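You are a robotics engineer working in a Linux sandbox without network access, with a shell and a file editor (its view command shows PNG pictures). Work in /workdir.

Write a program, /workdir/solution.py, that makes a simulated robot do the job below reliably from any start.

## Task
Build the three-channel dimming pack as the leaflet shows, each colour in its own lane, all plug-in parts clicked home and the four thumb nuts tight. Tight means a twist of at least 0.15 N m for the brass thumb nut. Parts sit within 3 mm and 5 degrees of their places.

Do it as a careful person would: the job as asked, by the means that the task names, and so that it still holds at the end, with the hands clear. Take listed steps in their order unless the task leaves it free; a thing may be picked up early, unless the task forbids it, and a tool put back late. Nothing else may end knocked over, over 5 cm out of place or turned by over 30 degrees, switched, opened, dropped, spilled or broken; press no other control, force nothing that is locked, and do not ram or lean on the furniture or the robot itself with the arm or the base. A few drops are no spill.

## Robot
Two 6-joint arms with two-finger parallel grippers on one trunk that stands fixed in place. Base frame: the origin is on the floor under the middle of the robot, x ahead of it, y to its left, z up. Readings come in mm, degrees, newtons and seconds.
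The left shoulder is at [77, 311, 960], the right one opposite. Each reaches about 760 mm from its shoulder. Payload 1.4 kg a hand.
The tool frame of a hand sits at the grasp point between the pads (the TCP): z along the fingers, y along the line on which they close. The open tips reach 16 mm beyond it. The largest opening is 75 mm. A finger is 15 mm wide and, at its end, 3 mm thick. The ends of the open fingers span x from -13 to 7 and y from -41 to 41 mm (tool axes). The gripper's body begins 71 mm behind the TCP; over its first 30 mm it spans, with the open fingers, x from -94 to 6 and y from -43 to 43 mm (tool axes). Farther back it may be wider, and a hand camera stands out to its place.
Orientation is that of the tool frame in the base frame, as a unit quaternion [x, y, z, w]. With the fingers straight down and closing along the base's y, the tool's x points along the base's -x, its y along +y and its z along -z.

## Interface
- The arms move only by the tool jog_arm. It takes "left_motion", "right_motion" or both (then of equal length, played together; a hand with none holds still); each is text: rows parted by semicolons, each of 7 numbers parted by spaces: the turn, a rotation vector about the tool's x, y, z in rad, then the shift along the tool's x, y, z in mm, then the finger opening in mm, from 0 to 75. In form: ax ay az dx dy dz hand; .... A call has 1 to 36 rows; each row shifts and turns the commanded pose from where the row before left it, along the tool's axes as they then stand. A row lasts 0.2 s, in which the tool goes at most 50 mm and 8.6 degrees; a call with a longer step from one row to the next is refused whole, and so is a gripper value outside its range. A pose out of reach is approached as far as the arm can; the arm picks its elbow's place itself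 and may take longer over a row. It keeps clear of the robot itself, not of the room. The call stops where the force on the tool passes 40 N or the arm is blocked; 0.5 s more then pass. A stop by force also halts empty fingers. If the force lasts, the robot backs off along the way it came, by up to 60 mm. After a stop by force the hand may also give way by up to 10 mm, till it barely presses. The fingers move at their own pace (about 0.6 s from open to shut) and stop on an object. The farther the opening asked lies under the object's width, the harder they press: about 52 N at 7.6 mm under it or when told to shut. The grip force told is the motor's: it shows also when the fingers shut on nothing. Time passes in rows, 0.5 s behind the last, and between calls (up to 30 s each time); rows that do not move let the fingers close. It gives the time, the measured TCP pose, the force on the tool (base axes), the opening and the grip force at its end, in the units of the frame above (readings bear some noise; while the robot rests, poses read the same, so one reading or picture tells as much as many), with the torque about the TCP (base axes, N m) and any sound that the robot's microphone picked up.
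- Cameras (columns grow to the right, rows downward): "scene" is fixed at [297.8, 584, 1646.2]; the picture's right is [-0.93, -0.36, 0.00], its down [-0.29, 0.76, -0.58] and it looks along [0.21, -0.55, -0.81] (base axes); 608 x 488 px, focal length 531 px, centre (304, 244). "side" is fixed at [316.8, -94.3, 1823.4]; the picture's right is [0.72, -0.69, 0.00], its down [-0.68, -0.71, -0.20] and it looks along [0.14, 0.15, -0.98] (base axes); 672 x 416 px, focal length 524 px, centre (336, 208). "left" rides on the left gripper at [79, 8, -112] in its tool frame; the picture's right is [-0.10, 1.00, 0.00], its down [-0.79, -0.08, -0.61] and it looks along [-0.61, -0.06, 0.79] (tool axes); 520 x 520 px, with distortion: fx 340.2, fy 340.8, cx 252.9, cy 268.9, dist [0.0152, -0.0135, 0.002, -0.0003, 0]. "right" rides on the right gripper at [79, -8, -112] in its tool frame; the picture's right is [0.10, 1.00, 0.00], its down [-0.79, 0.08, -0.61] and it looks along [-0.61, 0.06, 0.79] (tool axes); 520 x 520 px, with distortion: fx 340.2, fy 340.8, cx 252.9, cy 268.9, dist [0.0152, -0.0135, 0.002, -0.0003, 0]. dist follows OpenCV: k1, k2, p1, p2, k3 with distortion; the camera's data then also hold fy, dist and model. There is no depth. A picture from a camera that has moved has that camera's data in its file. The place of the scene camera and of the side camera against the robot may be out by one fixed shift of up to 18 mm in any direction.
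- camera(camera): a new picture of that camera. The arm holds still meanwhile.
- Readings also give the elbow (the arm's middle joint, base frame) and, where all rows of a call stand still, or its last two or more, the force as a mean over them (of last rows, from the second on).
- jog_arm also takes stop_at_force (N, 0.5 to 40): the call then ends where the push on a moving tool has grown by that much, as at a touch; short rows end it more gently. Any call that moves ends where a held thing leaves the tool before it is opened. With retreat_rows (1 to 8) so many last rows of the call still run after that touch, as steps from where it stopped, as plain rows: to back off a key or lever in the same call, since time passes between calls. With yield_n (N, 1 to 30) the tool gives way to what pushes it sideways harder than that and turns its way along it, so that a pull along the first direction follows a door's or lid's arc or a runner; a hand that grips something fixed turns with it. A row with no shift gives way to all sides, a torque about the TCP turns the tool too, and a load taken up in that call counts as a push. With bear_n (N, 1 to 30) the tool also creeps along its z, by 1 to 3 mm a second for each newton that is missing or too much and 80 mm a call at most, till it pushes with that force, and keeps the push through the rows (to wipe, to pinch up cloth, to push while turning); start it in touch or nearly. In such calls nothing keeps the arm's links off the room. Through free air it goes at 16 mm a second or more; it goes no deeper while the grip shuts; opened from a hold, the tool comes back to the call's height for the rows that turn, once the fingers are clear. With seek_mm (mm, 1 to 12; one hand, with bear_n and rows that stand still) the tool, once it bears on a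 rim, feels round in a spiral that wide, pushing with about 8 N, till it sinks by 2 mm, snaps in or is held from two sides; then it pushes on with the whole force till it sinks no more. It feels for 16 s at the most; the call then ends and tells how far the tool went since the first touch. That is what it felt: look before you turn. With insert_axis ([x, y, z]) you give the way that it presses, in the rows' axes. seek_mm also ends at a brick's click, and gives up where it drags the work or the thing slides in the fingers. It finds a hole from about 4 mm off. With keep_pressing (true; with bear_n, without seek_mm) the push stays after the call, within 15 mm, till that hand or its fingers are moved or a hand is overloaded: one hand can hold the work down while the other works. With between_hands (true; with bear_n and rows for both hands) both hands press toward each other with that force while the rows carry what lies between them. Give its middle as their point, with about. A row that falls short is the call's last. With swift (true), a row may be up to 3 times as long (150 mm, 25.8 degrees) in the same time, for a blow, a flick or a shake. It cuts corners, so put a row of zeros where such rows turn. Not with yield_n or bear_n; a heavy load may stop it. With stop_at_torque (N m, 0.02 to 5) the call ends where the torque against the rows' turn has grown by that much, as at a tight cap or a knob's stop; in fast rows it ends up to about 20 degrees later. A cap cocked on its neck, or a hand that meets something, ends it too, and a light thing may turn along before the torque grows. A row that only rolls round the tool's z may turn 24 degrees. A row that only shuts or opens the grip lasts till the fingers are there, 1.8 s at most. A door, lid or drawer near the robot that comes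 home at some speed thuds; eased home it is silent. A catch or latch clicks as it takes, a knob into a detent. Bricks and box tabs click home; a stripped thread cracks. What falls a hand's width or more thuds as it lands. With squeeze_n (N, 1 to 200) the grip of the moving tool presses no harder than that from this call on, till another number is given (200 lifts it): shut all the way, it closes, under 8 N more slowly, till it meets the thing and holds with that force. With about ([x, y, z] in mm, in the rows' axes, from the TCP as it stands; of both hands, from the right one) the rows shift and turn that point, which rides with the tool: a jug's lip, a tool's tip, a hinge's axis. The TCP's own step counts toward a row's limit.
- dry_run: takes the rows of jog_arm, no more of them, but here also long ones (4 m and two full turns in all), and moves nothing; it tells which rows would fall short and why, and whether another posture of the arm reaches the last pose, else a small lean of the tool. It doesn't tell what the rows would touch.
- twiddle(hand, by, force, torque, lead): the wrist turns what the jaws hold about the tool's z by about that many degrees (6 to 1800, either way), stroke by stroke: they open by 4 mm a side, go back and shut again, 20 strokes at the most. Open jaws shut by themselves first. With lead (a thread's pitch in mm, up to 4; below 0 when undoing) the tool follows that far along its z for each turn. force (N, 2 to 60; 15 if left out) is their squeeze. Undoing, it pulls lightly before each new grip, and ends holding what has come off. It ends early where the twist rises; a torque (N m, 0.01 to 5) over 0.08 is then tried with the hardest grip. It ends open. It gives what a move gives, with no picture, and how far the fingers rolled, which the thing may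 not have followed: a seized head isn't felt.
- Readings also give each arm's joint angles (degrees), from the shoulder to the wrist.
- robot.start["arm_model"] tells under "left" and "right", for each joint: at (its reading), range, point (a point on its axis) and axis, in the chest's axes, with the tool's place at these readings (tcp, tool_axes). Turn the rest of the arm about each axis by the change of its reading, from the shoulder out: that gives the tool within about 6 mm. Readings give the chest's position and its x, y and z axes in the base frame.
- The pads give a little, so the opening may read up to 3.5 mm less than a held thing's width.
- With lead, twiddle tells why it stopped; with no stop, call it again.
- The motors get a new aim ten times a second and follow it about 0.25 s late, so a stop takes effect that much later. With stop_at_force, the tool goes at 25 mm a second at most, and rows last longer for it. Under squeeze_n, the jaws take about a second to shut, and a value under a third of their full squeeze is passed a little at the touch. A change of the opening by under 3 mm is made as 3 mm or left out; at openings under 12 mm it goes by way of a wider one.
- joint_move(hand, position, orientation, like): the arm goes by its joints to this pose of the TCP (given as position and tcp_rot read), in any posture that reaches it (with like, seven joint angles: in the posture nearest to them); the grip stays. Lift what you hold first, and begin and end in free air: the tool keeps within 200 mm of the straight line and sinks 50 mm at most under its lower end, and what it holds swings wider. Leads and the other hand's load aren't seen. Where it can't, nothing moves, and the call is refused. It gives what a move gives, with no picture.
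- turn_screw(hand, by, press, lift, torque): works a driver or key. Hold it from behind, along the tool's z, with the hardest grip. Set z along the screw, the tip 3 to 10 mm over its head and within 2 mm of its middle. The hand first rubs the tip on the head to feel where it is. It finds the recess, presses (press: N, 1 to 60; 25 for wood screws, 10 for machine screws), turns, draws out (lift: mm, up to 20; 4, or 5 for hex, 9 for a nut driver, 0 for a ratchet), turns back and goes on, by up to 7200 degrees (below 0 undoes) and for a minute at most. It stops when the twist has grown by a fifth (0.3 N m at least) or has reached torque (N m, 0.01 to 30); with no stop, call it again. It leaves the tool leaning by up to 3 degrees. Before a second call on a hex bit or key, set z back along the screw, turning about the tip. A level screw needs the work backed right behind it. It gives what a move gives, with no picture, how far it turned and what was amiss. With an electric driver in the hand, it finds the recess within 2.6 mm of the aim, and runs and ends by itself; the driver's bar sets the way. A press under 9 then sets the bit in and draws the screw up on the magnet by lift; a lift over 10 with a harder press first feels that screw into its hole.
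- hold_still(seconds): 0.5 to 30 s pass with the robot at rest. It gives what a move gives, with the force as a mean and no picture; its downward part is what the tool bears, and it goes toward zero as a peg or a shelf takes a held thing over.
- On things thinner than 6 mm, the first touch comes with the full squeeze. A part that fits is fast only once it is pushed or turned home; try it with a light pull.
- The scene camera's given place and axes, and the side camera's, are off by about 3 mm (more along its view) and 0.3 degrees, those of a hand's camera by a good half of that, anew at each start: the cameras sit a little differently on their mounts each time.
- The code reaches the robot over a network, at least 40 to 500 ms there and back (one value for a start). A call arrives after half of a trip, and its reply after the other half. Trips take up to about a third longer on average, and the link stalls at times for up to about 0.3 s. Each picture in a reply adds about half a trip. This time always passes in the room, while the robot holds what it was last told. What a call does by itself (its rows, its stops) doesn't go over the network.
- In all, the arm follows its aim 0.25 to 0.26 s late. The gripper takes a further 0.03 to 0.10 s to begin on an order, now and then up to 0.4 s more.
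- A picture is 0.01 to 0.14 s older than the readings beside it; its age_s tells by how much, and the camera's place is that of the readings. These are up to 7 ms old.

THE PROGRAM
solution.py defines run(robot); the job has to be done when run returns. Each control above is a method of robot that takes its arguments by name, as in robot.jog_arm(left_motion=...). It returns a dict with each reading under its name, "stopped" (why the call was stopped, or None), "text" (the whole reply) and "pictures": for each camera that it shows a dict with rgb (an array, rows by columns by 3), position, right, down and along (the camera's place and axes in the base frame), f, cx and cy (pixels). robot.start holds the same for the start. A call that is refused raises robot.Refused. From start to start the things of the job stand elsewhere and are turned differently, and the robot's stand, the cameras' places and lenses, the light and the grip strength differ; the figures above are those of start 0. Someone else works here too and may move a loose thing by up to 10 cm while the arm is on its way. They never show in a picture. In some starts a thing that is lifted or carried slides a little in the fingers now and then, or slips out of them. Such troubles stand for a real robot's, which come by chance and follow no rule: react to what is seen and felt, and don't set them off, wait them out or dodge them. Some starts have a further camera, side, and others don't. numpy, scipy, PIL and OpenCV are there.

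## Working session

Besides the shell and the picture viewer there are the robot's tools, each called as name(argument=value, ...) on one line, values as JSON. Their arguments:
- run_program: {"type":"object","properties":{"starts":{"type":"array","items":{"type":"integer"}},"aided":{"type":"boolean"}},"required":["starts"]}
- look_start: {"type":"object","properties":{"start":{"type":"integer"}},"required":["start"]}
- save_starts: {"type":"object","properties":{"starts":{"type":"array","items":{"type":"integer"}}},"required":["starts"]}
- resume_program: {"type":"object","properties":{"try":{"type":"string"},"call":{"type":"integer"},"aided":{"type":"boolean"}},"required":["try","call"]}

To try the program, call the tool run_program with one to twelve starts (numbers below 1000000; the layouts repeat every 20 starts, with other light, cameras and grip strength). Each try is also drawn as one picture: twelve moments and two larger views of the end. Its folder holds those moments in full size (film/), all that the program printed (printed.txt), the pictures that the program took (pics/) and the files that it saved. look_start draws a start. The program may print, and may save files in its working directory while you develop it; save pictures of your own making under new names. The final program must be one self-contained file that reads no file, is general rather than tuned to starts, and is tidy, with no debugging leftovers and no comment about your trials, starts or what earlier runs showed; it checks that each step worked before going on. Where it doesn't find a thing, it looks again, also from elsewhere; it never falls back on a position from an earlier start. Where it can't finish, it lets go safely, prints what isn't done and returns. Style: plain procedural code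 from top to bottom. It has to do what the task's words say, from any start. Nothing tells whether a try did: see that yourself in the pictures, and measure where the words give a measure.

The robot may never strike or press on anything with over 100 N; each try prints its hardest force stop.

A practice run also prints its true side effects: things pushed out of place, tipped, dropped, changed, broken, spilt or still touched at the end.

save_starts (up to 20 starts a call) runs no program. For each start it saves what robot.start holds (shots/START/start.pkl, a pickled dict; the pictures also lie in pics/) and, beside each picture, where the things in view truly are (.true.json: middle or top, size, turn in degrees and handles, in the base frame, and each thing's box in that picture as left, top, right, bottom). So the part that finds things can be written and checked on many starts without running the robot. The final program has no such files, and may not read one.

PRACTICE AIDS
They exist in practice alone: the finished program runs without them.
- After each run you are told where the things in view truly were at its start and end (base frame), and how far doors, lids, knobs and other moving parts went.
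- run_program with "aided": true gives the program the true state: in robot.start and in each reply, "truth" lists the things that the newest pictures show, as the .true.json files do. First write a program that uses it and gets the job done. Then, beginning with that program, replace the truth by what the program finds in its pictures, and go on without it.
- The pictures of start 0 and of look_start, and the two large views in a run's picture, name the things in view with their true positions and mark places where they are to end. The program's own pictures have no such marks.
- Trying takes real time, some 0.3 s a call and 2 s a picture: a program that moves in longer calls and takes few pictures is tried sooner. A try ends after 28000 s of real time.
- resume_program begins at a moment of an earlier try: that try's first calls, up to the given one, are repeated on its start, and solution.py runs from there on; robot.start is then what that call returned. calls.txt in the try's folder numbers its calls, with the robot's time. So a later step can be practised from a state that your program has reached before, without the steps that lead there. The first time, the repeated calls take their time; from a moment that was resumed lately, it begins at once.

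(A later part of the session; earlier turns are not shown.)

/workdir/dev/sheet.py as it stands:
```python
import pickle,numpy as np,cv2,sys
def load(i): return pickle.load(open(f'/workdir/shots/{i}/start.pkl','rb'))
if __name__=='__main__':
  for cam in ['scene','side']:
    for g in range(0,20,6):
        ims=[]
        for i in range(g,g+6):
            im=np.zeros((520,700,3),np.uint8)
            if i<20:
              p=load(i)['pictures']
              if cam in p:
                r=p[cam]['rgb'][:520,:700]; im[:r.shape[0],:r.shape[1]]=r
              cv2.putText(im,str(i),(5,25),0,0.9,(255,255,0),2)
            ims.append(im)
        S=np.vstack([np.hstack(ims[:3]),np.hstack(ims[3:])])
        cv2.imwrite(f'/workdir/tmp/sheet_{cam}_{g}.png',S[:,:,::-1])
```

View /workdir/tmp/sheet_scene_0.png

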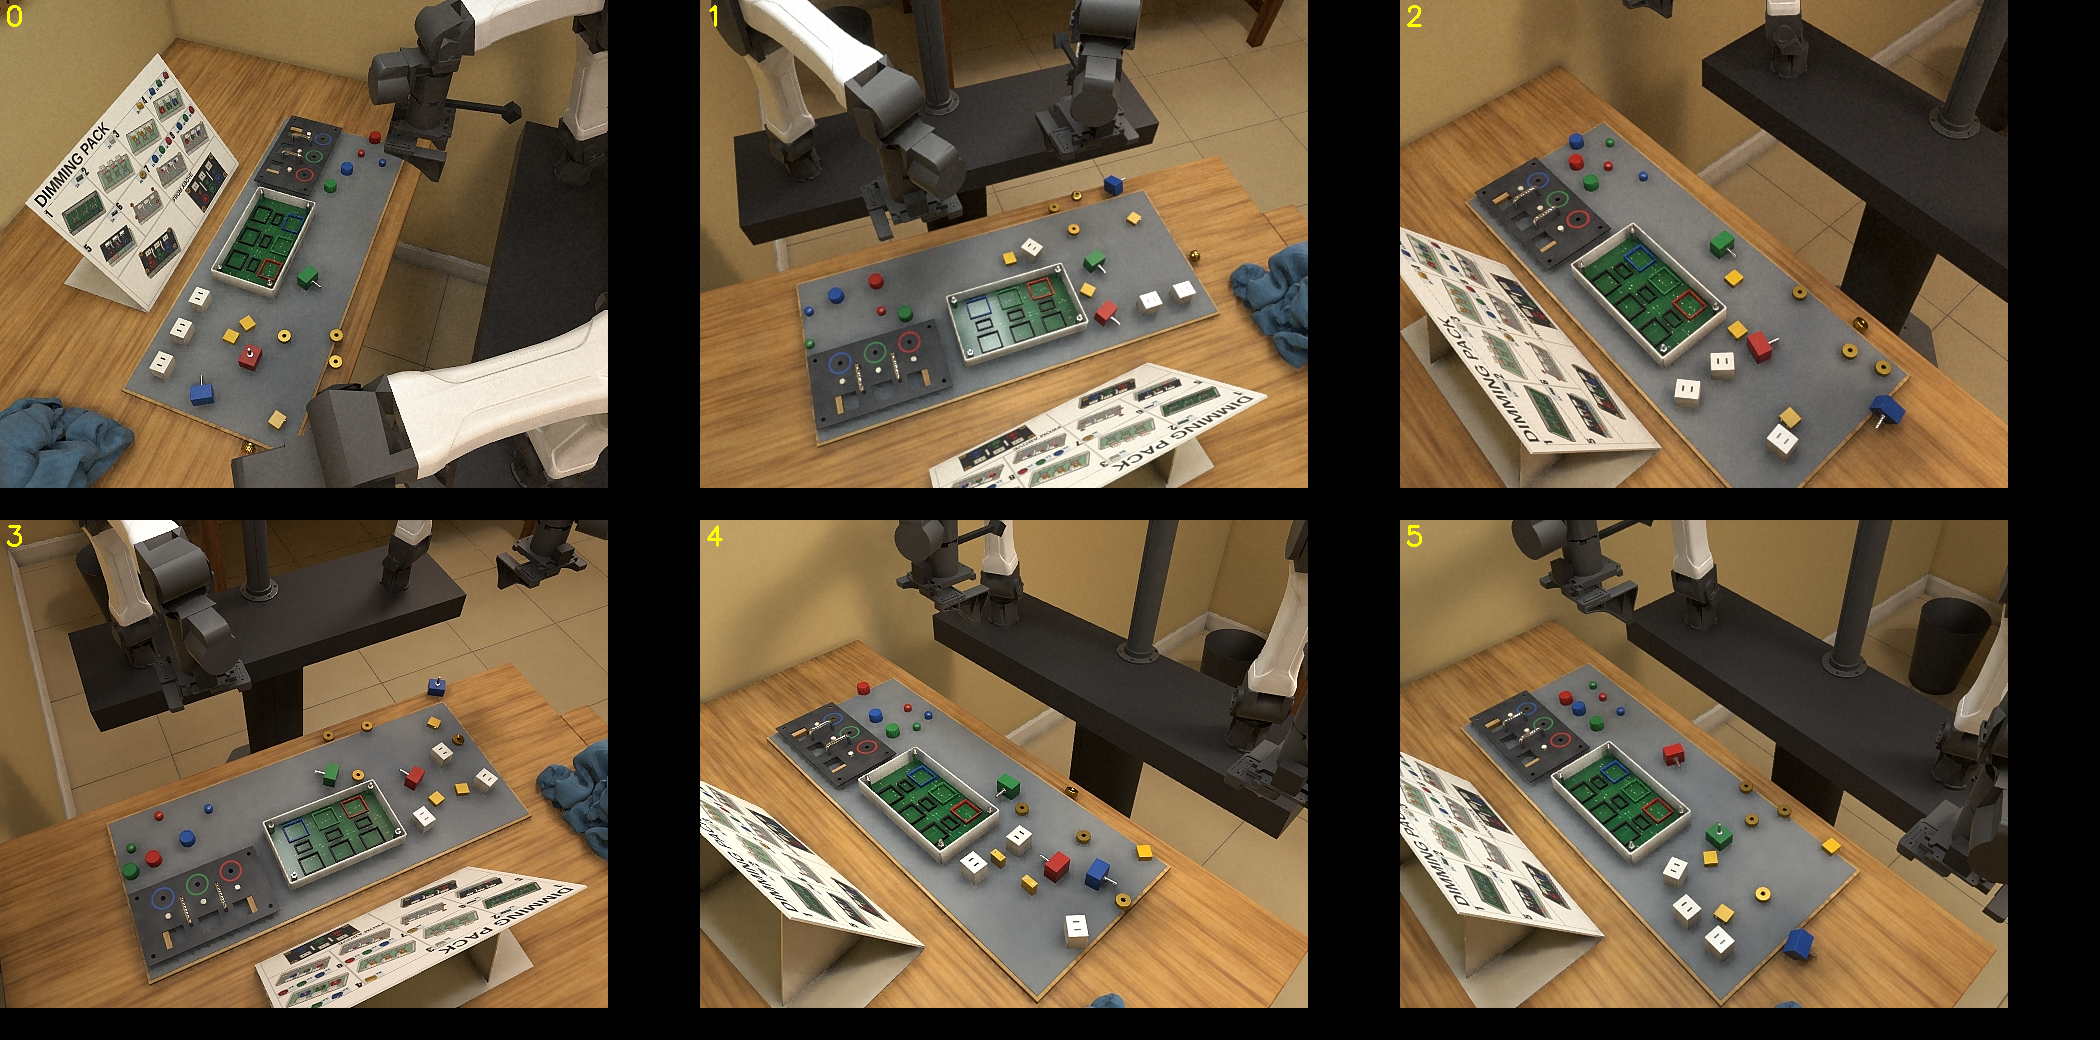

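View /workdir/tmp/sheet_scene_6.png

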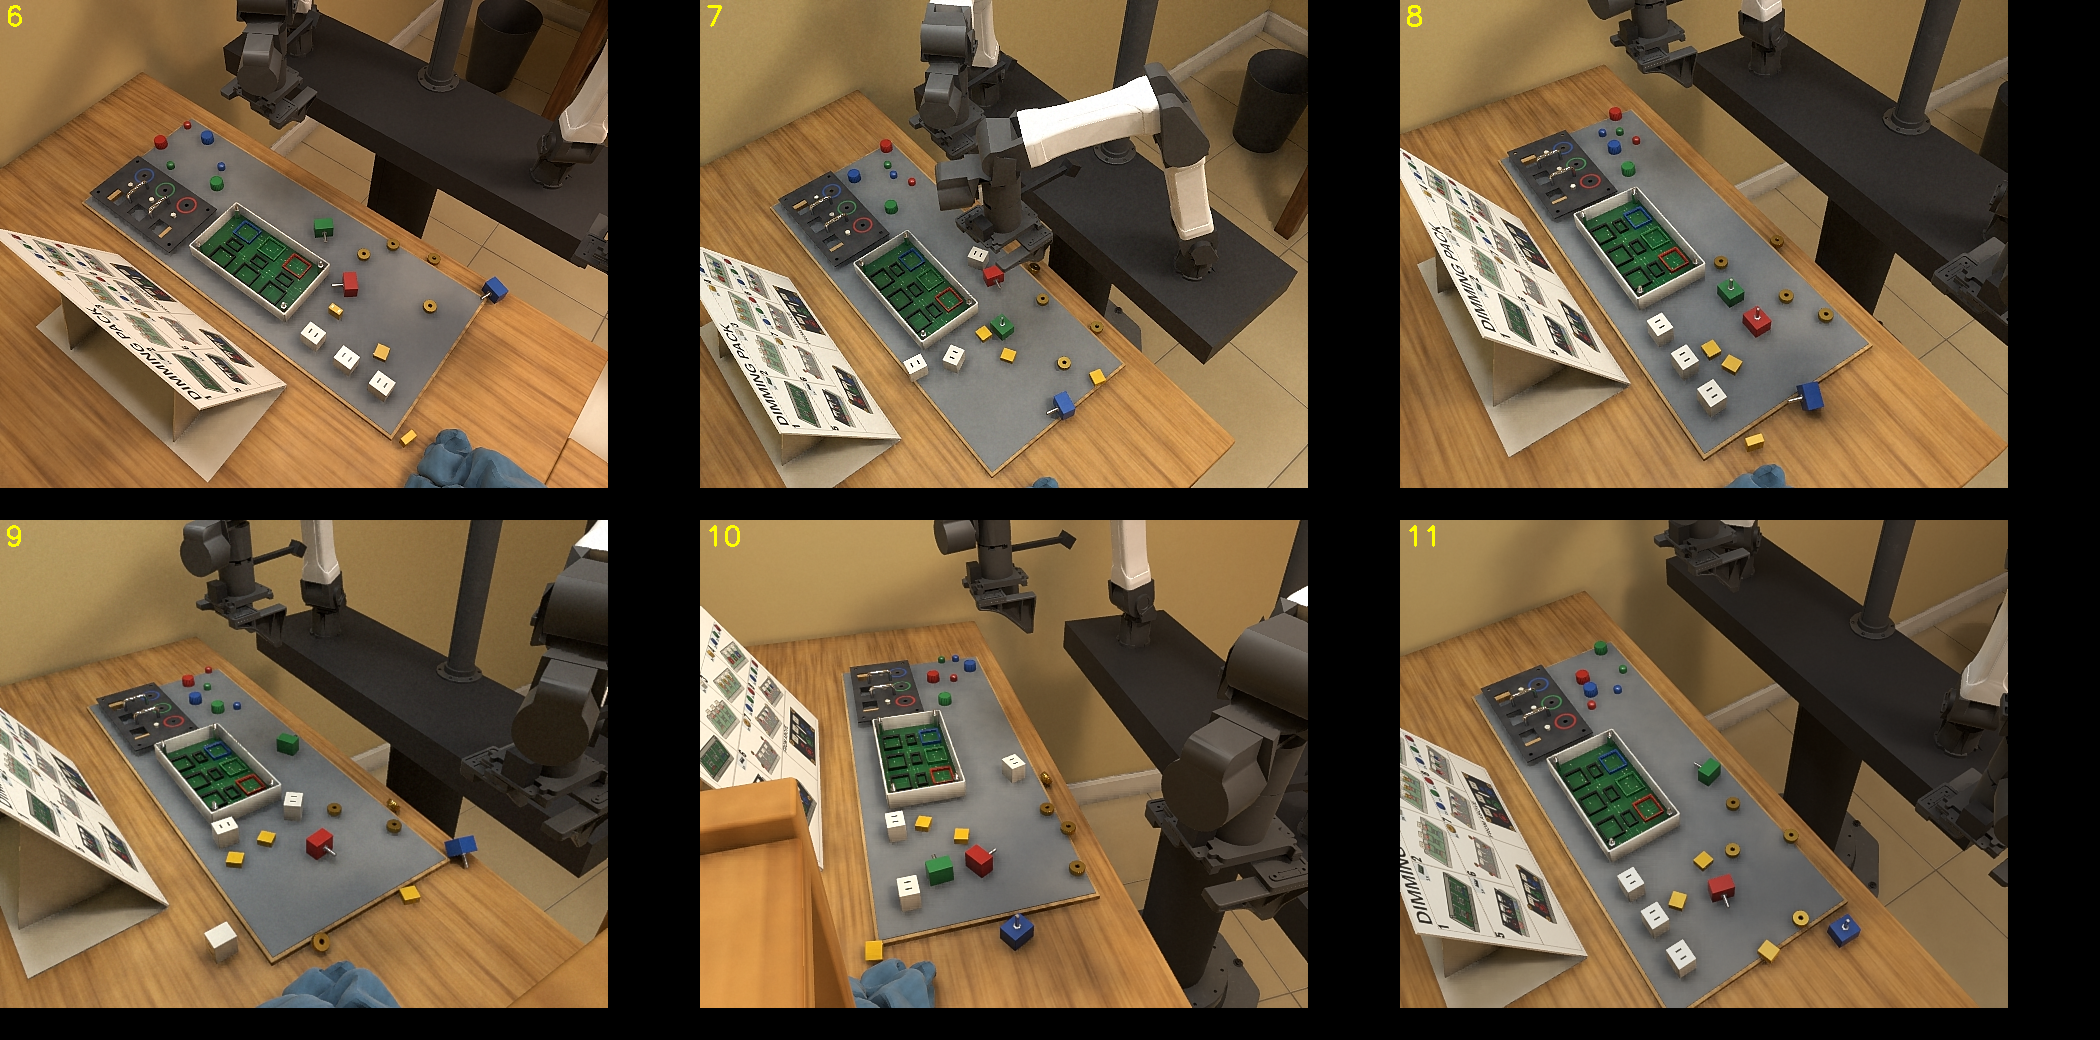

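View /workdir/tmp/sheet_scene_12.png

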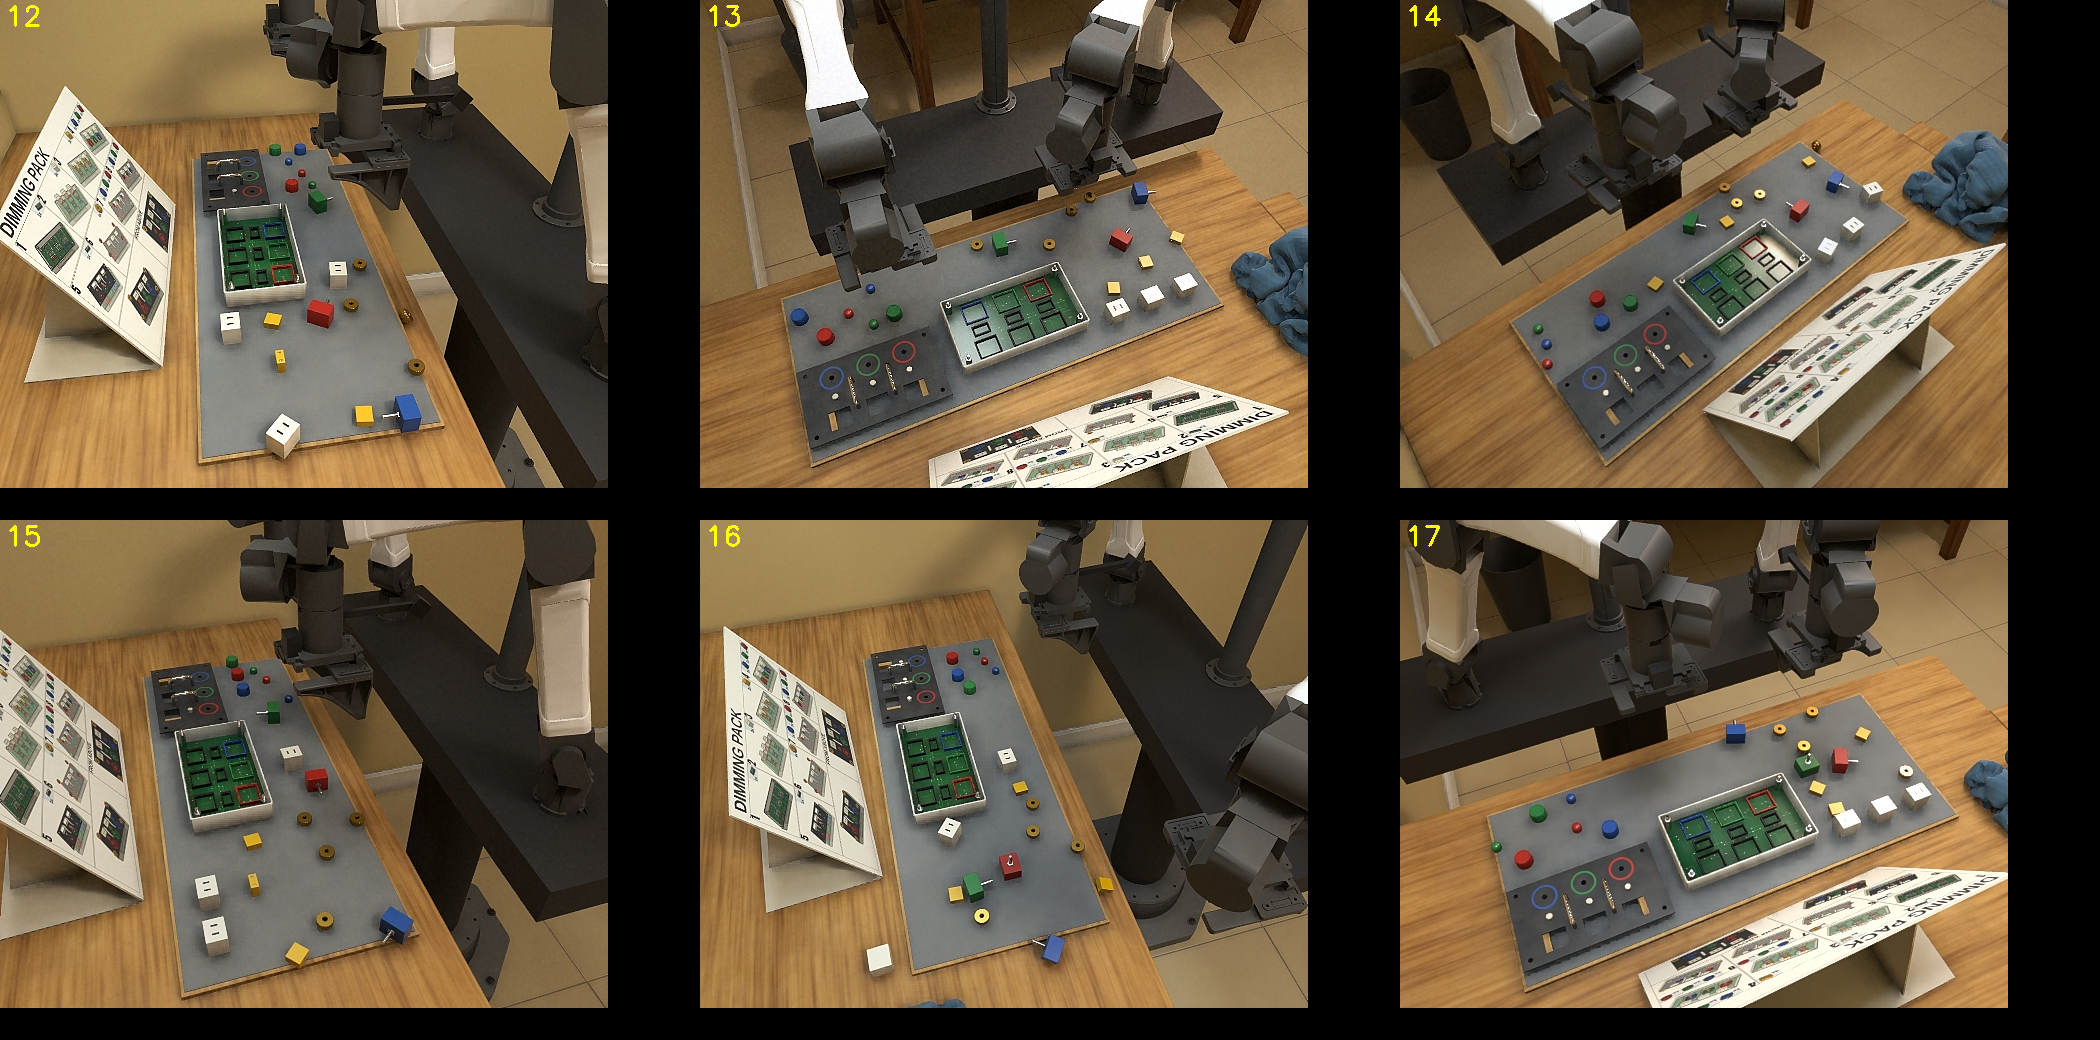

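```bash
cd /workdir; cat > dev/lst.py <<'E'
import json,glob
def things(i):
    T={}
    for f in glob.glob(f'/workdir/shots/{i}/pics/*.true.json'):
        for t in json.load(open(f))['things']:
            T[(t['name'],tuple(t.get('centre',t.get('top',[]))))]=t
    return sorted(T.values(),key=lambda t:t['name'].split()[-1]+t['name'])
if __name__=='__main__':
  for i in range(20):
    print('==',i, len(things(i)))
    print('; '.join(f"{t['name'].replace(' module','').replace('brass thumb ','').replace('white ','').replace('yellow ','').replace(' lamp','')} {' '.join(str(int(c)) for c in t['centre'])} y{int(t['yaw'])} t{t['tilt']}" for t in things(i)))
E
python3 dev/lst.py; python3 -c "
import sys; sys.path.insert(0,'dev')
from lst import *
S=set()
for i in range(20):
  for t in things(i): S.add((t['name'],tuple(t['size']),tuple(sorted(t.keys()))))
for s in sorted(S): print(s)
"
```

```text
== 0 16
fuse 438 337 757 y-103 t90; fuse 575 227 757 y-4 t90; fuse 558 192 757 y-33 t90; green lens 426 -346 758 y-166 t0; red lens 494 -311 758 y68 t0; blue dimmer 577 336 766 y30 t90; green dimmer 477 67 766 y-111 t90; red dimmer 524 253 774 y-90 t0; outlet 659 323 767 y-90 t0; outlet 659 253 767 y-90 t0; outlet 659 183 767 y-90 t0; nut 465 394 752 y0 t90; nut 396 158 757 y123 t0; nut 484 193 757 y-63 t0; nut 382 202 746 y-27 t0; black face plate 626 -253 778 y-90 t0
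== 1 16
fuse 317 319 757 y121 t90; fuse 328 38 757 y0 t90; fuse 443 158 757 y-139 t90; green lens 383 -364 758 y31 t0; red lens 359 -228 758 y-153 t0; blue dimmer 219 326 760 y-162 t90; green dimmer 401 197 766 y107 t90; red dimmer 510 173 766 y117 t90; outlet 509 323 767 y-90 t0; outlet 509 253 767 y-90 t0; outlet 330 84 767 y33 t0; nut 436 397 752 y-1 t90; nut 231 173 746 y-158 t0; nut 214 234 746 y-50 t180; nut 304 187 757 y67 t0; black face plate 476 -253 778 y-90 t0
== 2 16
fuse 533 157 757 y87 t90; fuse 424 -70 757 y-180 t90; fuse 488 4 757 y86 t90; green lens 378 -463 758 y93 t0; red lens 419 -415 758 y126 t0; blue dimmer 433 245 761 y104 t96; green dimmer 394 -119 766 y-179 t90; red dimmer 477 53 766 y-106 t90; outlet 571 175 767 y96 t0; outlet 618 33 767 y131 t0; outlet 551 35 767 y139 t0; nut 373 198 757 y-172 t0; nut 388 146 757 y-54 t0; nut 366 23 757 y-46 t0; nut 334 125 749 y-172 t35; black face plate 576 -403 778 y-90 t0
== 3 16
fuse 397 223 757 y36 t90; fuse 560 127 757 y-76 t90; fuse 562 185 757 y-108 t90; green lens 420 -444 758 y52 t0; red lens 375 -379 758 y-163 t0; blue dimmer 307 286 763 y56 t0; green dimmer 424 -48 766 y-40 t90; red dimmer 495 103 766 y-60 t90; outlet 569 231 767 y-160 t0; outlet 480 186 767 y-167 t0; outlet 593 74 767 y-170 t0; nut 457 245 757 y176 t0; nut 347 86 757 y119 t0; nut 451 11 757 y40 t0; nut 330 3 746 y-178 t0; black face plate 576 -353 778 y-90 t0
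== 4 16
fuse 310 288 757 y-132 t90; fuse 494 203 762 y-90 t0; fuse 494 133 762 y-90 t0; green lens 375 -234 758 y5 t0; red lens 349 -299 758 y-90 t0; blue dimmer 403 276 766 y-168 t90; green dimmer 380 31 766 y94 t90; red dimmer 441 201 766 y3 t90; outlet 507 307 767 y-131 t0; outlet 447 134 767 y4 t0; outlet 537 123 767 y-91 t0; nut 412 321 757 y-158 t0; nut 284 110 749 y-23 t28; nut 386 82 757 y-88 t0; nut 357 198 757 y149 t0; black face plate 526 -303 778 y-90 t0
== 5 16
fuse 249 223 757 y-3 t90; fuse 467 190 757 y100 t90; fuse 413 103 757 y-127 t90; green lens 291 -395 758 y-136 t0; red lens 299 -349 758 y-90 t0; blue dimmer 418 308 754 y-158 t123; green dimmer 374 83 774 y-90 t0; red dimmer 310 -101 766 y158 t90; outlet 509 223 767 y-90 t0; outlet 509 153 767 y-90 t0; outlet 477 90 767 y-157 t0; nut 400 208 757 y28 t0; nut 250 120 757 y148 t0; nut 260 36 757 y72 t0; nut 307 95 757 y-111 t0; black face plate 476 -353 778 y-90 t0
== 6 16
fuse 597 352 751 y165 t180; fuse 506 240 757 y13 t90; fuse 494 133 762 y-90 t0; green lens 432 -351 758 y-156 t0; red lens 324 -409 758 y-103 t0; blue dimmer 284 331 755 y70 t90; green dimmer 372 15 766 y135 t90; red dimmer 443 114 766 y42 t90; outlet 559 273 767 y-90 t0; outlet 559 203 767 y-90 t0; outlet 559 133 767 y-90 t0; nut 380 259 757 y141 t0; nut 309 134 757 y72 t0; nut 363 103 757 y-40 t0; nut 281 211 746 y-178 t0; black face plate 526 -303 778 y-90 t0
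== 7 16
fuse 308 320 757 y-107 t90; fuse 408 120 757 y88 t90; fuse 402 184 757 y-60 t90; green lens 299 -361 758 y-90 t0; red lens 287 -283 758 y-179 t0; blue dimmer 404 320 766 y75 t90; green dimmer 374 133 774 y-90 t0; red dimmer 316 44 766 y163 t90; outlet 548 100 767 y170 t0; outlet 485 130 767 y27 t0; outlet 311 -17 767 y-63 t0; nut 335 262 757 y86 t0; nut 233 65 749 y131 t25; nut 231 243 746 y-108 t0; nut 273 135 757 y-1 t0; black face plate 476 -303 778 y-90 t0
== 8 16
fuse 544 304 751 y163 t180; fuse 500 191 757 y-67 t90; fuse 511 152 757 y88 t90; green lens 362 -409 758 y83 t0; red lens 348 -362 758 y-115 t0; blue dimmer 449 294 762 y70 t88; green dimmer 424 83 774 y-90 t0; red dimmer 424 153 774 y-90 t0; outlet 559 223 767 y-90 t0; outlet 559 153 767 y-90 t0; outlet 559 83 767 y-90 t0; nut 324 204 757 y156 t0; nut 398 19 757 y18 t0; nut 280 28 746 y-22 t0; nut 352 139 757 y-80 t0; black face plate 526 -353 778 y-90 t0
== 9 16
fuse 342 298 746 y161 t90; fuse 519 107 757 y-41 t90; fuse 457 95 757 y-52 t90; green lens 314 -398 758 y-81 t0; red lens 275 -470 758 y152 t0; blue dimmer 225 288 756 y178 t129; green dimmer 286 -99 766 y-62 t90; red dimmer 398 168 766 y-170 t90; outlet 604 226 757 y1 t90; outlet 386 64 767 y49 t0; outlet 508 57 767 y174 t0; nut 495 293 749 y-108 t34; nut 235 140 751 y-59 t49; nut 274 186 757 y96 t0; nut 329 100 757 y-164 t0; black face plate 476 -353 778 y-90 t0
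== 10 16
fuse 666 243 751 y-100 t90; fuse 565 27 757 y64 t90; fuse 512 71 757 y-107 t90; green lens 432 -517 758 y-91 t0; red lens 422 -425 758 y-10 t0; blue dimmer 478 264 763 y28 t0; green dimmer 561 130 766 y5 t90; red dimmer 490 133 766 y-61 t90; outlet 609 173 767 y-90 t0; outlet 389 -61 767 y-73 t0; outlet 609 33 767 y-90 t0; nut 362 184 757 y-122 t0; nut 336 -38 751 y-89 t52; nut 363 48 757 y-65 t0; nut 345 100 757 y-146 t0; black face plate 576 -403 778 y-90 t0
== 11 16
fuse 498 380 757 y-74 t90; fuse 563 241 757 y39 t90; fuse 492 205 757 y-169 t90; green lens 373 -271 758 y28 t0; red lens 476 -212 758 y11 t0; blue dimmer 385 415 763 y-3 t0; green dimmer 388 55 766 y18 t90; red dimmer 502 274 766 y164 t90; outlet 609 323 767 y-90 t0; outlet 609 253 767 y-90 t0; outlet 609 183 767 y-90 t0; nut 429 368 757 y-42 t0; nut 348 247 757 y146 t0; nut 443 216 757 y-159 t0; nut 388 141 757 y-180 t0; black face plate 576 -253 778 y-90 t0
== 12 16
fuse 348 257 757 y81 t90; fuse 444 153 762 y-90 t0; fuse 444 69 757 y-22 t90; green lens 312 -310 758 y61 t0; red lens 326 -361 758 y-110 t0; blue dimmer 305 268 766 y90 t90; green dimmer 306 -233 766 y-72 t90; red dimmer 364 65 766 y-32 t90; outlet 457 275 767 y46 t0; outlet 325 -7 767 y-98 t0; outlet 509 83 767 y-90 t0; nut 279 -37 757 y-163 t0; nut 317 57 757 y-48 t0; nut 255 193 757 y4 t0; nut 235 87 751 y-104 t50; black face plate 476 -353 778 y-90 t0
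== 13 16
fuse 355 227 757 y40 t90; fuse 383 140 757 y-10 t90; fuse 411 55 757 y158 t90; green lens 315 -377 758 y141 t0; red lens 277 -414 758 y116 t0; blue dimmer 235 223 766 y164 t90; green dimmer 245 -95 766 y173 t90; red dimmer 317 127 766 y-148 t90; outlet 459 173 767 y-90 t0; outlet 459 103 767 y-90 t0; outlet 459 33 767 y-90 t0; nut 225 -147 757 y123 t0; nut 277 -15 757 y-13 t0; nut 216 63 757 y56 t0; nut 199 114 757 y140 t0; black face plate 426 -403 778 y-90 t0
== 14 16
fuse 314 237 757 y-96 t90; fuse 328 -24 757 y175 t90; fuse 355 -227 757 y-75 t90; green lens 296 -443 758 y-4 t0; red lens 365 -463 758 y121 t0; blue dimmer 408 232 766 y109 t90; green dimmer 296 -81 766 y125 t90; red dimmer 395 107 766 y-80 t90; outlet 470 262 767 y73 t0; outlet 509 153 767 y-90 t0; outlet 512 73 767 y108 t0; nut 284 296 752 y179 t90; nut 304 25 757 y113 t0; nut 253 35 757 y-54 t0; nut 317 80 757 y-113 t0; black face plate 476 -353 778 y-90 t0
== 15 16
fuse 463 372 757 y43 t90; fuse 494 253 762 y-90 t0; fuse 478 169 757 y5 t90; green lens 371 -323 758 y-70 t0; red lens 352 -278 758 y134 t0; blue dimmer 335 378 766 y126 t90; green dimmer 379 -144 766 y79 t90; red dimmer 346 82 766 y176 t90; outlet 559 323 767 y-90 t0; outlet 559 253 767 y-90 t0; outlet 372 6 767 y1 t0; nut 414 335 757 y-58 t0; nut 307 171 757 y115 t0; nut 375 223 757 y-33 t0; nut 388 147 757 y64 t0; black face plate 526 -253 778 y-90 t0
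== 16 16
fuse 329 322 751 y171 t90; fuse 411 95 757 y4 t90; fuse 573 277 757 y86 t90; green lens 398 -324 758 y-123 t0; red lens 388 -284 758 y160 t0; blue dimmer 457 399 762 y53 t81; green dimmer 532 275 766 y-83 t90; red dimmer 474 253 774 y-90 t0; outlet 706 351 754 y92 t90; outlet 420 32 767 y-87 t0; outlet 559 163 767 y51 t0; nut 541 326 757 y-101 t0; nut 350 244 757 y-167 t0; nut 416 195 757 y-152 t0; nut 399 137 757 y-90 t0; black face plate 576 -253 778 y-90 t0
== 17 16
fuse 347 370 757 y124 t90; fuse 474 237 757 y79 t90; fuse 423 228 757 y41 t90; green lens 318 -320 758 y-144 t0; red lens 334 -187 758 y-90 t0; blue dimmer 247 148 766 y-111 t90; green dimmer 374 233 774 y-90 t0; red dimmer 394 303 766 y153 t90; outlet 509 373 767 y-90 t0; outlet 509 303 767 y-90 t0; outlet 509 233 767 y-90 t0; nut 454 393 757 y-68 t0; nut 261 308 757 y163 t0; nut 331 251 757 y93 t0; nut 277 228 757 y-64 t0; black face plate 476 -203 778 y-90 t0
== 18 16
fuse 465 283 757 y139 t90; fuse 476 232 757 y-50 t90; fuse 329 17 757 y10 t90; green lens 370 -408 758 y157 t0; red lens 422 -321 758 y-104 t0; blue dimmer 363 327 766 y164 t90; green dimmer 441 181 766 y-170 t90; red dimmer 376 -8 766 y177 t90; outlet 582 120 767 y-1 t0; outlet 559 203 767 y-90 t0; outlet 521 121 767 y-41 t0; nut 423 320 757 y164 t0; nut 366 192 757 y-1 t0; nut 356 110 757 y-98 t0; nut 335 61 757 y97 t0; black face plate 526 -303 778 y-90 t0
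== 19 16
fuse 228 398 751 y36 t54; fuse 241 18 757 y-77 t90; fuse 254 82 757 y118 t90; green lens 316 -356 758 y50 t0; red lens 247 -218 758 y-28 t0; blue dimmer 355 347 766 y116 t90; green dimmer 392 250 766 y-180 t90; red dimmer 363 159 766 y-95 t90; outlet 459 323 767 y-90 t0; outlet 459 253 767 y-90 t0; outlet 425 181 767 y-23 t0; nut 184 331 749 y-65 t29; nut 222 130 757 y-124 t0; nut 292 232 757 y-161 t0; nut 204 204 757 y-115 t0; black face plate 426 -253 778 y-90 t0
('black face plate', (232.0, 132.0, 31.0), ('box', 'centre', 'foot_top_z', 'name', 'size', 'tilt', 'yaw'))
('black face plate', (232.0, 132.0, 31.0), ('centre', 'foot_top_z', 'name', 'size', 'tilt', 'yaw'))
('blue dimmer module', (36.0, 30.0, 46.0), ('box', 'centre', 'foot_top_z', 'name', 'size', 'tilt', 'yaw'))
('brass thumb nut', (24.0, 24.0, 13.0), ('box', 'centre', 'foot_top_z', 'name', 'size', 'tilt', 'yaw'))
('brass thumb nut', (24.0, 24.0, 13.0), ('centre', 'foot_top_z', 'name', 'size', 'tilt', 'yaw'))
('green dimmer module', (36.0, 30.0, 46.0), ('box', 'centre', 'foot_top_z', 'name', 'size', 'tilt', 'yaw'))
('green dimmer module', (36.0, 30.0, 46.0), ('centre', 'foot_top_z', 'name', 'size', 'tilt', 'yaw'))
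('green lamp lens', (17.0, 17.0, 13.0), ('centre', 'foot_top_z', 'name', 'size', 'tilt', 'yaw'))
('red dimmer module', (36.0, 30.0, 46.0), ('box', 'centre', 'foot_top_z', 'name', 'size', 'tilt', 'yaw'))
('red dimmer module', (36.0, 30.0, 46.0), ('centre', 'foot_top_z', 'name', 'size', 'tilt', 'yaw'))
('red lamp lens', (17.0, 17.0, 13.0), ('centre', 'foot_top_z', 'name', 'size', 'tilt', 'yaw'))
('white outlet module', (34.0, 28.0, 33.0), ('box', 'centre', 'foot_top_z', 'name', 'size', 'tilt', 'yaw'))
('white outlet module', (34.0, 28.0, 33.0), ('centre', 'foot_top_z', 'name', 'size', 'tilt', 'yaw'))
('yellow fuse', (24.0, 12.0, 22.0), ('box', 'centre', 'foot_top_z', 'name', 'size', 'tilt', 'yaw'))
('yellow fuse', (24.0, 12.0, 22.0), ('centre', 'foot_top_z', 'name', 'size', 'tilt', 'yaw'))
```

```bash
cd /workdir; python3 -c "
import sys; sys.path.insert(0,'dev')
from sheet import *
s=load(0); im=s['pictures']['scene']['rgb']
src=np.float32([[26,203],[157,54],[238,165],[146,311]]); dst=np.float32([[0,0],[1400,0],[1400,900],[0,900]])
H=cv2.getPerspectiveTransform(src,dst)
cv2.imwrite('tmp/a.png',cv2.warpPerspective(im,H,(1400,900),flags=cv2.INTER_CUBIC)[:,:,::-1])
"
```

```text
(no output)
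```

View /workdir/tmp/a.png

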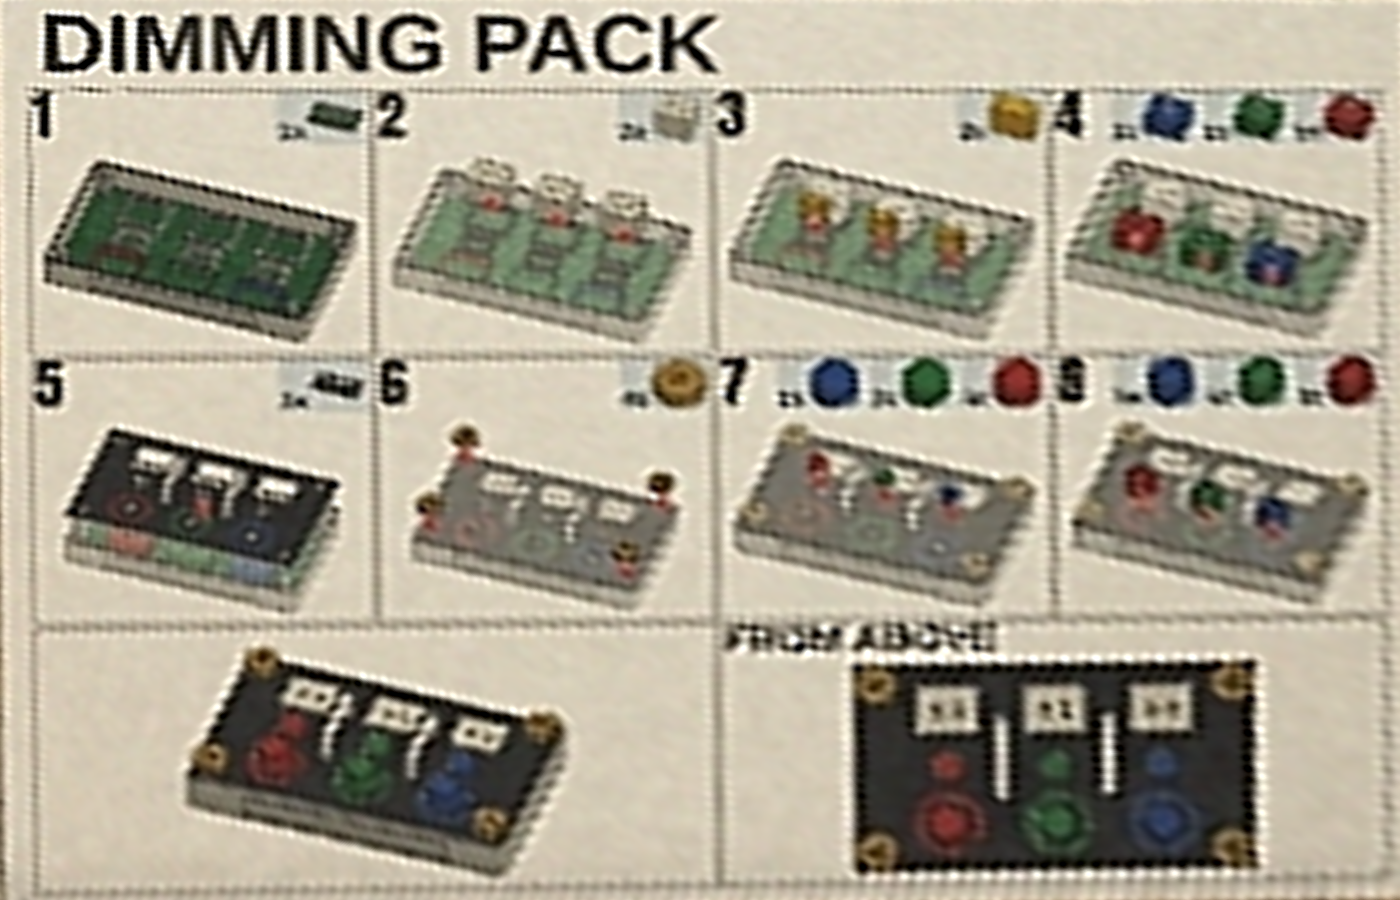

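```bash
cd /workdir; cat > dev/kin.py <<'E'
import numpy as np, cv2, math
from scipy.spatial.transform import Rotation as Rot

def rotv(v): return cv2.Rodrigues(np.asarray(v,float))[0]
def logr(R): return Rot.from_matrix(R).as_rotvec()
def pose(R,p):
    T=np.eye(4); T[:3,:3]=R; T[:3,3]=p; return T
def inv(T): return pose(T[:3,:3].T,-T[:3,:3].T@T[:3,3])
J=[0,1,3,4,5,6]
def make_arm(start,hand):
    m=start['arm_model'][hand]
    C=pose(np.array(start['chest axes']).T,start['chest position'])
    ax=np.array(m['axis'])[J]; ax/=np.linalg.norm(ax,axis=1)[:,None]
    U,_,V=np.linalg.svd(np.array(m['tool_axes']).T)
    return dict(at=np.radians(m['at'])[J],rng=np.radians(m['range'])[J],pt=np.array(m['point'])[J],ax=ax,T0=pose(U@V,m['tcp']),C=C)
def fk(a,q,jac=False):
    T=a['C'].copy(); P=[];A=[]
    for i in range(6):
        P.append(T[:3,:3]@a['pt'][i]+T[:3,3]); A.append(T[:3,:3]@a['ax'][i])
        R=rotv(a['ax'][i]*(q[i]-a['at'][i])); T=T@pose(R,a['pt'][i]-R@a['pt'][i])
    T=T@a['T0']
    if not jac: return T
    P=np.array(P);A=np.array(A)
    return T,np.vstack([np.cross(A,T[:3,3]-P).T,A.T]),P
def ik(a,T,q0,it=60):
    q=np.array(q0,float)
    for _ in range(it):
        Tq,Jm,_=fk(a,q,True)
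        e=np.r_[T[:3,3]-Tq[:3,3],200*logr(T[:3,:3]@Tq[:3,:3].T)]
        if np.linalg.norm(e)<0.02: break
        Jm[3:]*=200
        d=np.linalg.solve(Jm.T@Jm+25*np.eye(6),Jm.T@e)
        d*=min(1,0.4/np.abs(d).max())
        q=np.clip(q+d,a['rng'][:,0],a['rng'][:,1])
    return q,np.linalg.norm(e)
E
python3 - <<'E'
import sys; sys.path.insert(0,'/workdir/dev')
from kin import *; from sheet import load
np.set_printoptions(precision=1,suppress=True)
for i in (0,5):
  s=load(i)
  for h in ('left','right'):
    a=make_arm(s,h)
    for q in ([0,0,90,90,90,0],[0,0,0,0,90,0],[20,30,60,60,110,40]):
        T,Jm,P=fk(a,np.radians(q),True); print(h,q,T[:3,3],T[:3,:3].T.round(2).tolist(), P.round(1).tolist())
E
```

```text
left [0, 0, 90, 90, 90, 0] [ 280.9  300.3 1043.9] [[-1.0, -0.0, 0.0], [-0.0, 1.0, 0.0], [-0.0, 0.0, -1.0]] [[60.0, 300.2, 919.3], [80.0, 300.2, 960.2], [80.0, 300.2, 1224.2], [325.0, 300.3, 1284.2], [364.5, 300.4, 1210.2], [325.1, 300.3, 1174.9]]
left [0, 0, 0, 0, 90, 0] [  64.1  300.2 1709.5] [[1.0, 0.0, -0.0], [-0.0, 1.0, -0.0], [0.0, 0.0, 1.0]] [[60.0, 300.2, 919.3], [80.0, 300.2, 960.2], [80.0, 300.2, 1224.2], [20.0, 300.2, 1469.2], [-19.5, 300.2, 1543.2], [20.0, 300.2, 1578.5]]
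left [20, 30, 60, 60, 110, 40] [ 528.8  162.  1024.1] [[-0.73, -0.38, -0.57], [-0.4, 0.91, -0.09], [0.56, 0.16, -0.81]] [[60.0, 300.2, 919.3], [78.8, 293.4, 960.2], [202.8, 248.2, 1188.8], [433.1, 164.5, 1248.8], [500.0, 140.3, 1204.4], [487.6, 157.6, 1156.0]]
right [0, 0, 90, 90, 90, 0] [ 281.2 -299.7 1043.9] [[-1.0, -0.0, 0.0], [-0.0, 1.0, 0.0], [-0.0, 0.0, -1.0]] [[60.2, -299.8, 919.3], [80.2, -299.7, 960.2], [80.2, -299.7, 1224.2], [325.3, -299.6, 1284.2], [364.7, -299.7, 1210.2], [325.2, -299.7, 1174.9]]
right [0, 0, 0, 0, 90, 0] [  64.3 -299.8 1709.5] [[1.0, 0.0, -0.0], [-0.0, 1.0, -0.0], [0.0, 0.0, 1.0]] [[60.2, -299.8, 919.3], [80.2, -299.7, 960.2], [80.2, -299.7, 1224.2], [20.2, -299.7, 1469.2], [-19.3, -299.8, 1543.3], [20.3, -299.8, 1578.5]]
right [20, 30, 60, 60, 110, 40] [ 528.9 -161.2 1024.1] [[-0.73, 0.38, -0.57], [0.4, 0.91, 0.09], [0.56, -0.16, -0.81]] [[60.2, -299.8, 919.3], [79.0, -292.9, 960.2], [203.0, -247.7, 1188.8], [433.2, -163.8, 1248.8], [500.2, -139.4, 1204.4], [487.7, -156.8, 1156.0]]
left [0, 0, 90, 90, 90, 0] [ 281.   299.9 1043.8] [[-1.0, -0.0, -0.0], [-0.0, 1.0, -0.0], [0.0, -0.0, -1.0]] [[60.0, 299.9, 919.1], [80.0, 299.8, 960.0], [79.9, 299.9, 1224.0], [325.1, 299.9, 1284.0], [364.5, 299.9, 1210.0], [325.0, 299.9, 1174.8]]
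left [0, 0, 0, 0, 90, 0] [  64.   299.9 1709.4] [[1.0, -0.0, 0.0], [0.0, 1.0, 0.0], [-0.0, -0.0, 1.0]] [[60.0, 299.9, 919.1], [80.0, 299.8, 960.0], [79.9, 299.9, 1224.0], [20.0, 299.9, 1469.2], [-19.4, 299.9, 1543.1], [20.1, 299.9, 1578.4]]
left [20, 30, 60, 60, 110, 40] [ 528.7  161.6 1024. ] [[-0.73, -0.38, -0.57], [-0.4, 0.91, -0.09], [0.56, 0.16, -0.81]] [[60.0, 299.9, 919.1], [78.8, 293.0, 960.0], [202.8, 247.9, 1188.7], [433.1, 164.1, 1248.7], [500.0, 139.8, 1204.3], [487.5, 157.2, 1155.9]]
right [0, 0, 90, 90, 90, 0] [ 281.  -300.1 1043.8] [[-1.0, 0.0, -0.0], [0.0, 1.0, 0.0], [0.0, 0.0, -1.0]] [[60.0, -300.1, 919.1], [80.0, -300.0, 960.0], [80.0, -300.1, 1224.0], [325.0, -300.1, 1284.1], [364.5, -300.1, 1210.0], [325.0, -300.1, 1174.8]]
right [0, 0, 0, 0, 90, 0] [  63.9 -300.1 1709.3] [[1.0, -0.0, 0.0], [0.0, 1.0, -0.0], [-0.0, 0.0, 1.0]] [[60.0, -300.1, 919.1], [80.0, -300.0, 960.0], [80.0, -300.1, 1224.0], [20.0, -300.1, 1469.0], [-19.5, -300.1, 1543.1], [20.0, -300.1, 1578.3]]
right [20, 30, 60, 60, 110, 40] [ 528.7 -161.8 1024.1] [[-0.73, 0.38, -0.57], [0.4, 0.91, 0.09], [0.56, -0.16, -0.81]] [[60.0, -300.1, 919.1], [78.8, -293.2, 960.0], [202.8, -248.1, 1188.7], [433.1, -164.3, 1248.7], [500.0, -140.0, 1204.3], [487.5, -157.3, 1155.9]]
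```

```bash
cd /workdir; cat > solution.py <<'E'
import os,sys,time
def run(robot):
    print(os.getcwd(), os.listdir('.'), os.path.exists('/workdir/dev/kin.py'), sys.version, os.cpu_count())
    print([m for m in dir(robot) if not m.startswith('_')])
    for k in range(3):
        r=robot.jog_arm(left_motion='0 0 0 0 0 0 75')
        print(r['clock'],r['left_position'],r['left_tcp_rot'],list(r.get('pictures',{})))
    print(r['text']); print(r.keys())
    for k in range(3):
        r=robot.jog_arm(left_motion='0 0 0 -30 0 0 75')
        print(r['clock'],r['left_position'],r['left_tcp_rot'],r['left_joint angles'])
    for k in range(6):
        r=robot.jog_arm(left_motion='0 0 0 1 0 0 75')
        print(r['clock'],r['left_position'],r['left_tcp_rot'],r['left_joint angles'])
    r=robot.camera(camera='left'); print(r['text'],r.keys())
    r=robot.dry_run(left_motion='0 0 0 -400 0 0 75'); print(r)
    r=robot.hold_still(seconds=0.5); print(r['text'])
    r=robot.joint_move(hand='left',position=[400,300,950],orientation=[0,1,0,0]); print(r['text'])
E
```

```text
(no output)
```

run_program(starts=[0])

```text
start 0: the program ran to its end; ended at 11 s after 16 calls; force stops 0; side effects: none; picture: runs/002_start0/film.png
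truly, at the start (base frame, mm): black face plate middle [626.0, -253.0, 778.0], turned -90.0 degrees; white outlet module middle [659.0, 323.0, 767.0], turned -90.0 degrees; white outlet module middle [659.0, 253.0, 767.0], turned -90.0 degrees; white outlet module middle [659.0, 183.0, 767.0], turned -90.0 degrees; yellow fuse middle [438.0, 337.0, 757.0], turned -103.0 degrees; yellow fuse middle [575.0, 227.0, 757.0], turned -4.0 degrees; yellow fuse middle [558.0, 192.0, 757.0], turned -33.0 degrees; red dimmer module middle [524.0, 253.0, 774.0], turned -90.0 degrees; green dimmer module middle [477.0, 67.0, 766.0], turned -111.0 degrees; blue dimmer module middle [577.0, 336.0, 766.0], turned 30.0 degrees; brass thumb nut middle [465.0, 394.0, 752.0], turned 0.0 degrees; brass thumb nut middle [396.0, 158.0, 757.0], turned 123.0 degrees; brass thumb nut middle [484.0, 193.0, 757.0], turned -63.0 degrees; brass thumb nut middle [382.0, 202.0, 746.0], turned -27.0 degrees; red lamp lens middle [494.0, -311.0, 758.0], turned 68.0 degrees; green lamp lens middle [426.0, -346.0, 758.0], turned -166.0 degrees
truly, at the end (base frame, mm): black face plate middle [626.0, -253.0, 778.0], turned -90.0 degrees; white outlet module middle [659.0, 323.0, 767.0], turned -90.0 degrees; white outlet module middle [659.0, 253.0, 767.0], turned -90.0 degrees; white outlet module middle [659.0, 183.0, 767.0], turned -90.0 degrees; yellow fuse middle [438.0, 337.0, 757.0], turned -103.0 degrees; yellow fuse middle [575.0, 227.0, 757.0], turned -4.0 degrees; yellow fuse middle [558.0, 192.0, 757.0], turned -33.0 degrees; red dimmer module middle [524.0, 253.0, 774.0], turned -90.0 degrees; green dimmer module middle [477.0, 67.0, 766.0], turned -111.0 degrees; blue dimmer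 module middle [577.0, 336.0, 766.0], turned 30.0 degrees; brass thumb nut middle [465.0, 394.0, 752.0], turned 0.0 degrees; brass thumb nut middle [396.0, 158.0, 757.0], turned 123.0 degrees; brass thumb nut middle [484.0, 193.0, 757.0], turned -63.0 degrees; brass thumb nut middle [382.0, 202.0, 746.0], turned -27.0 degrees; red lamp lens middle [494.0, -311.0, 758.0], turned 68.0 degrees; green lamp lens middle [426.0, -346.0, 758.0], turned -166.0 degrees
49.4, 467.7, 1004.6] [-0.001, 1.0, 0.006, 0.005] [-26.6, 22.4, 0.0, 71.9, 84.8, 90.4, -26.5]
6.1 [349.3, 468.0, 1004.6] [-0.001, 1.0, 0.006, 0.005] [-26.6, 22.4, 0.0, 71.9, 84.7, 90.4, -26.5]
6.9 [348.3, 468.0, 1003.7] [-0.002, 1.0, 0.005, 0.003] [-26.6, 22.4, 0.0, 72.2, 84.7, 90.4, -26.5]
7.6 [347.2, 467.4, 1002.5] [-0.002, 1.0, 0.004, 0.002] [-26.7, 22.4, 0.0, 72.5, 84.7, 90.4, -26.5]
8.4 [347.2, 467.3, 1002.5] [-0.002, 1.0, 0.004, 0.002] [-26.7, 22.4, 0.0, 72.5, 84.7, 90.4, -26.5]
9.2 [345.9, 467.1, 1002.2] [-0.003, 1.0, 0.003, 0.0] [-26.8, 22.1, 0.0, 72.9, 84.7, 90.4, -26.5]
taken dict_keys(['stopped', 'text', 'taken', 'pictures'])
{'stopped': None, 'text': 'left hand would fall short: row 1 (row 1: joint 4 at its end (1 is at the shoulder); short by 367.0 mm and 0.0 degrees; no clear posture reaches the last pose from here)', 'left hand would fall short': 'row 1 (row 1: joint 4 at its end (1 is at the shoulder); short by 367.0 mm and 0.0 degrees; no clear posture reaches the last pose from here)', 'pictures': {}}
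clock: 10.3
left_position: [345.9, 467.1, 1002.2]
left_tcp_rot: [-0.003, 1.0, 0.003, 0.0]
left_wrist_force: [1.4, 1.2, 0.7]
left_mean force: [1.99, 0.96, 1.01]
left_torque: [-0.03, 0.03, 0.01]
left_finger_gap: 75.0
left_grasp_force: 0.0
left_joint angles: [-26.8, 22.1, 0.0, 72.9, 84.7, 90.4, -26.5]
left_elbow: [167.0, 354.0, 1205.1]
right_position: [310.6, -124.5, 971.9]
right_tcp_rot: [-0.002, 1.0, -0.003, 0.003]
right_wrist_force: [0.3, -0.5, 0.2]
right_mean force: [0.12, 0.17, 0.15]
right_torque: [-0.02, 0.0, 0.0]
right_finger_gap: 75.0
right_grasp_force: 0.1
right_joint angles: [31.0, 15.5, 0.0, 88.7, 75.7, 90.4, 30.8]
right_elbow: [138.1, -253.0, 1214.0]
chest position: [0.1, 0.2, 960.2]
chest axes: [[1.0, 0.0, 0.0], [0.0, 1.0, 0.0], [0.0, 0.0, 1.0]]
clock: 11.4
left_position: [401.9, 297.4, 951.7]
left_tcp_rot: [0.007, 1.0, -0.002, 0.004]
left_wrist_force: [-1.9, -0.8, 0.6]
left_torque: [0.03, -0.01, -0.11]
left_finger_gap: 75.0
left_grasp_force: 0.1
left_joint angles: [0.4, 25.0, 0.0, 80.3, 74.2, 89.8, -0.4]
left_elbow: [192.1, 299.0, 1198.9]
right_position: [310.9, -124.9, 972.0]
right_tcp_rot: [-0.001, 1.0, -0.002, 0.003]
right_wrist_force: [1.8, 1.5, 0.4]
right_torque: [0.0, 0.01, 0.01]
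right_finger_gap: 75.0
right_grasp_force: 0.0
right_joint angles: [30.9, 15.5, 0.0, 88.7, 75.7, 90.4, 30.8]
right_elbow: [138.0, -254.1, 1214.0]
chest position: [0.1, 0.1, 960.2]
chest axes: [[1.0, 0.0, 0.0], [0.0, 1.0, 0.0001], [0.0, -0.0001, 1.0]]
```

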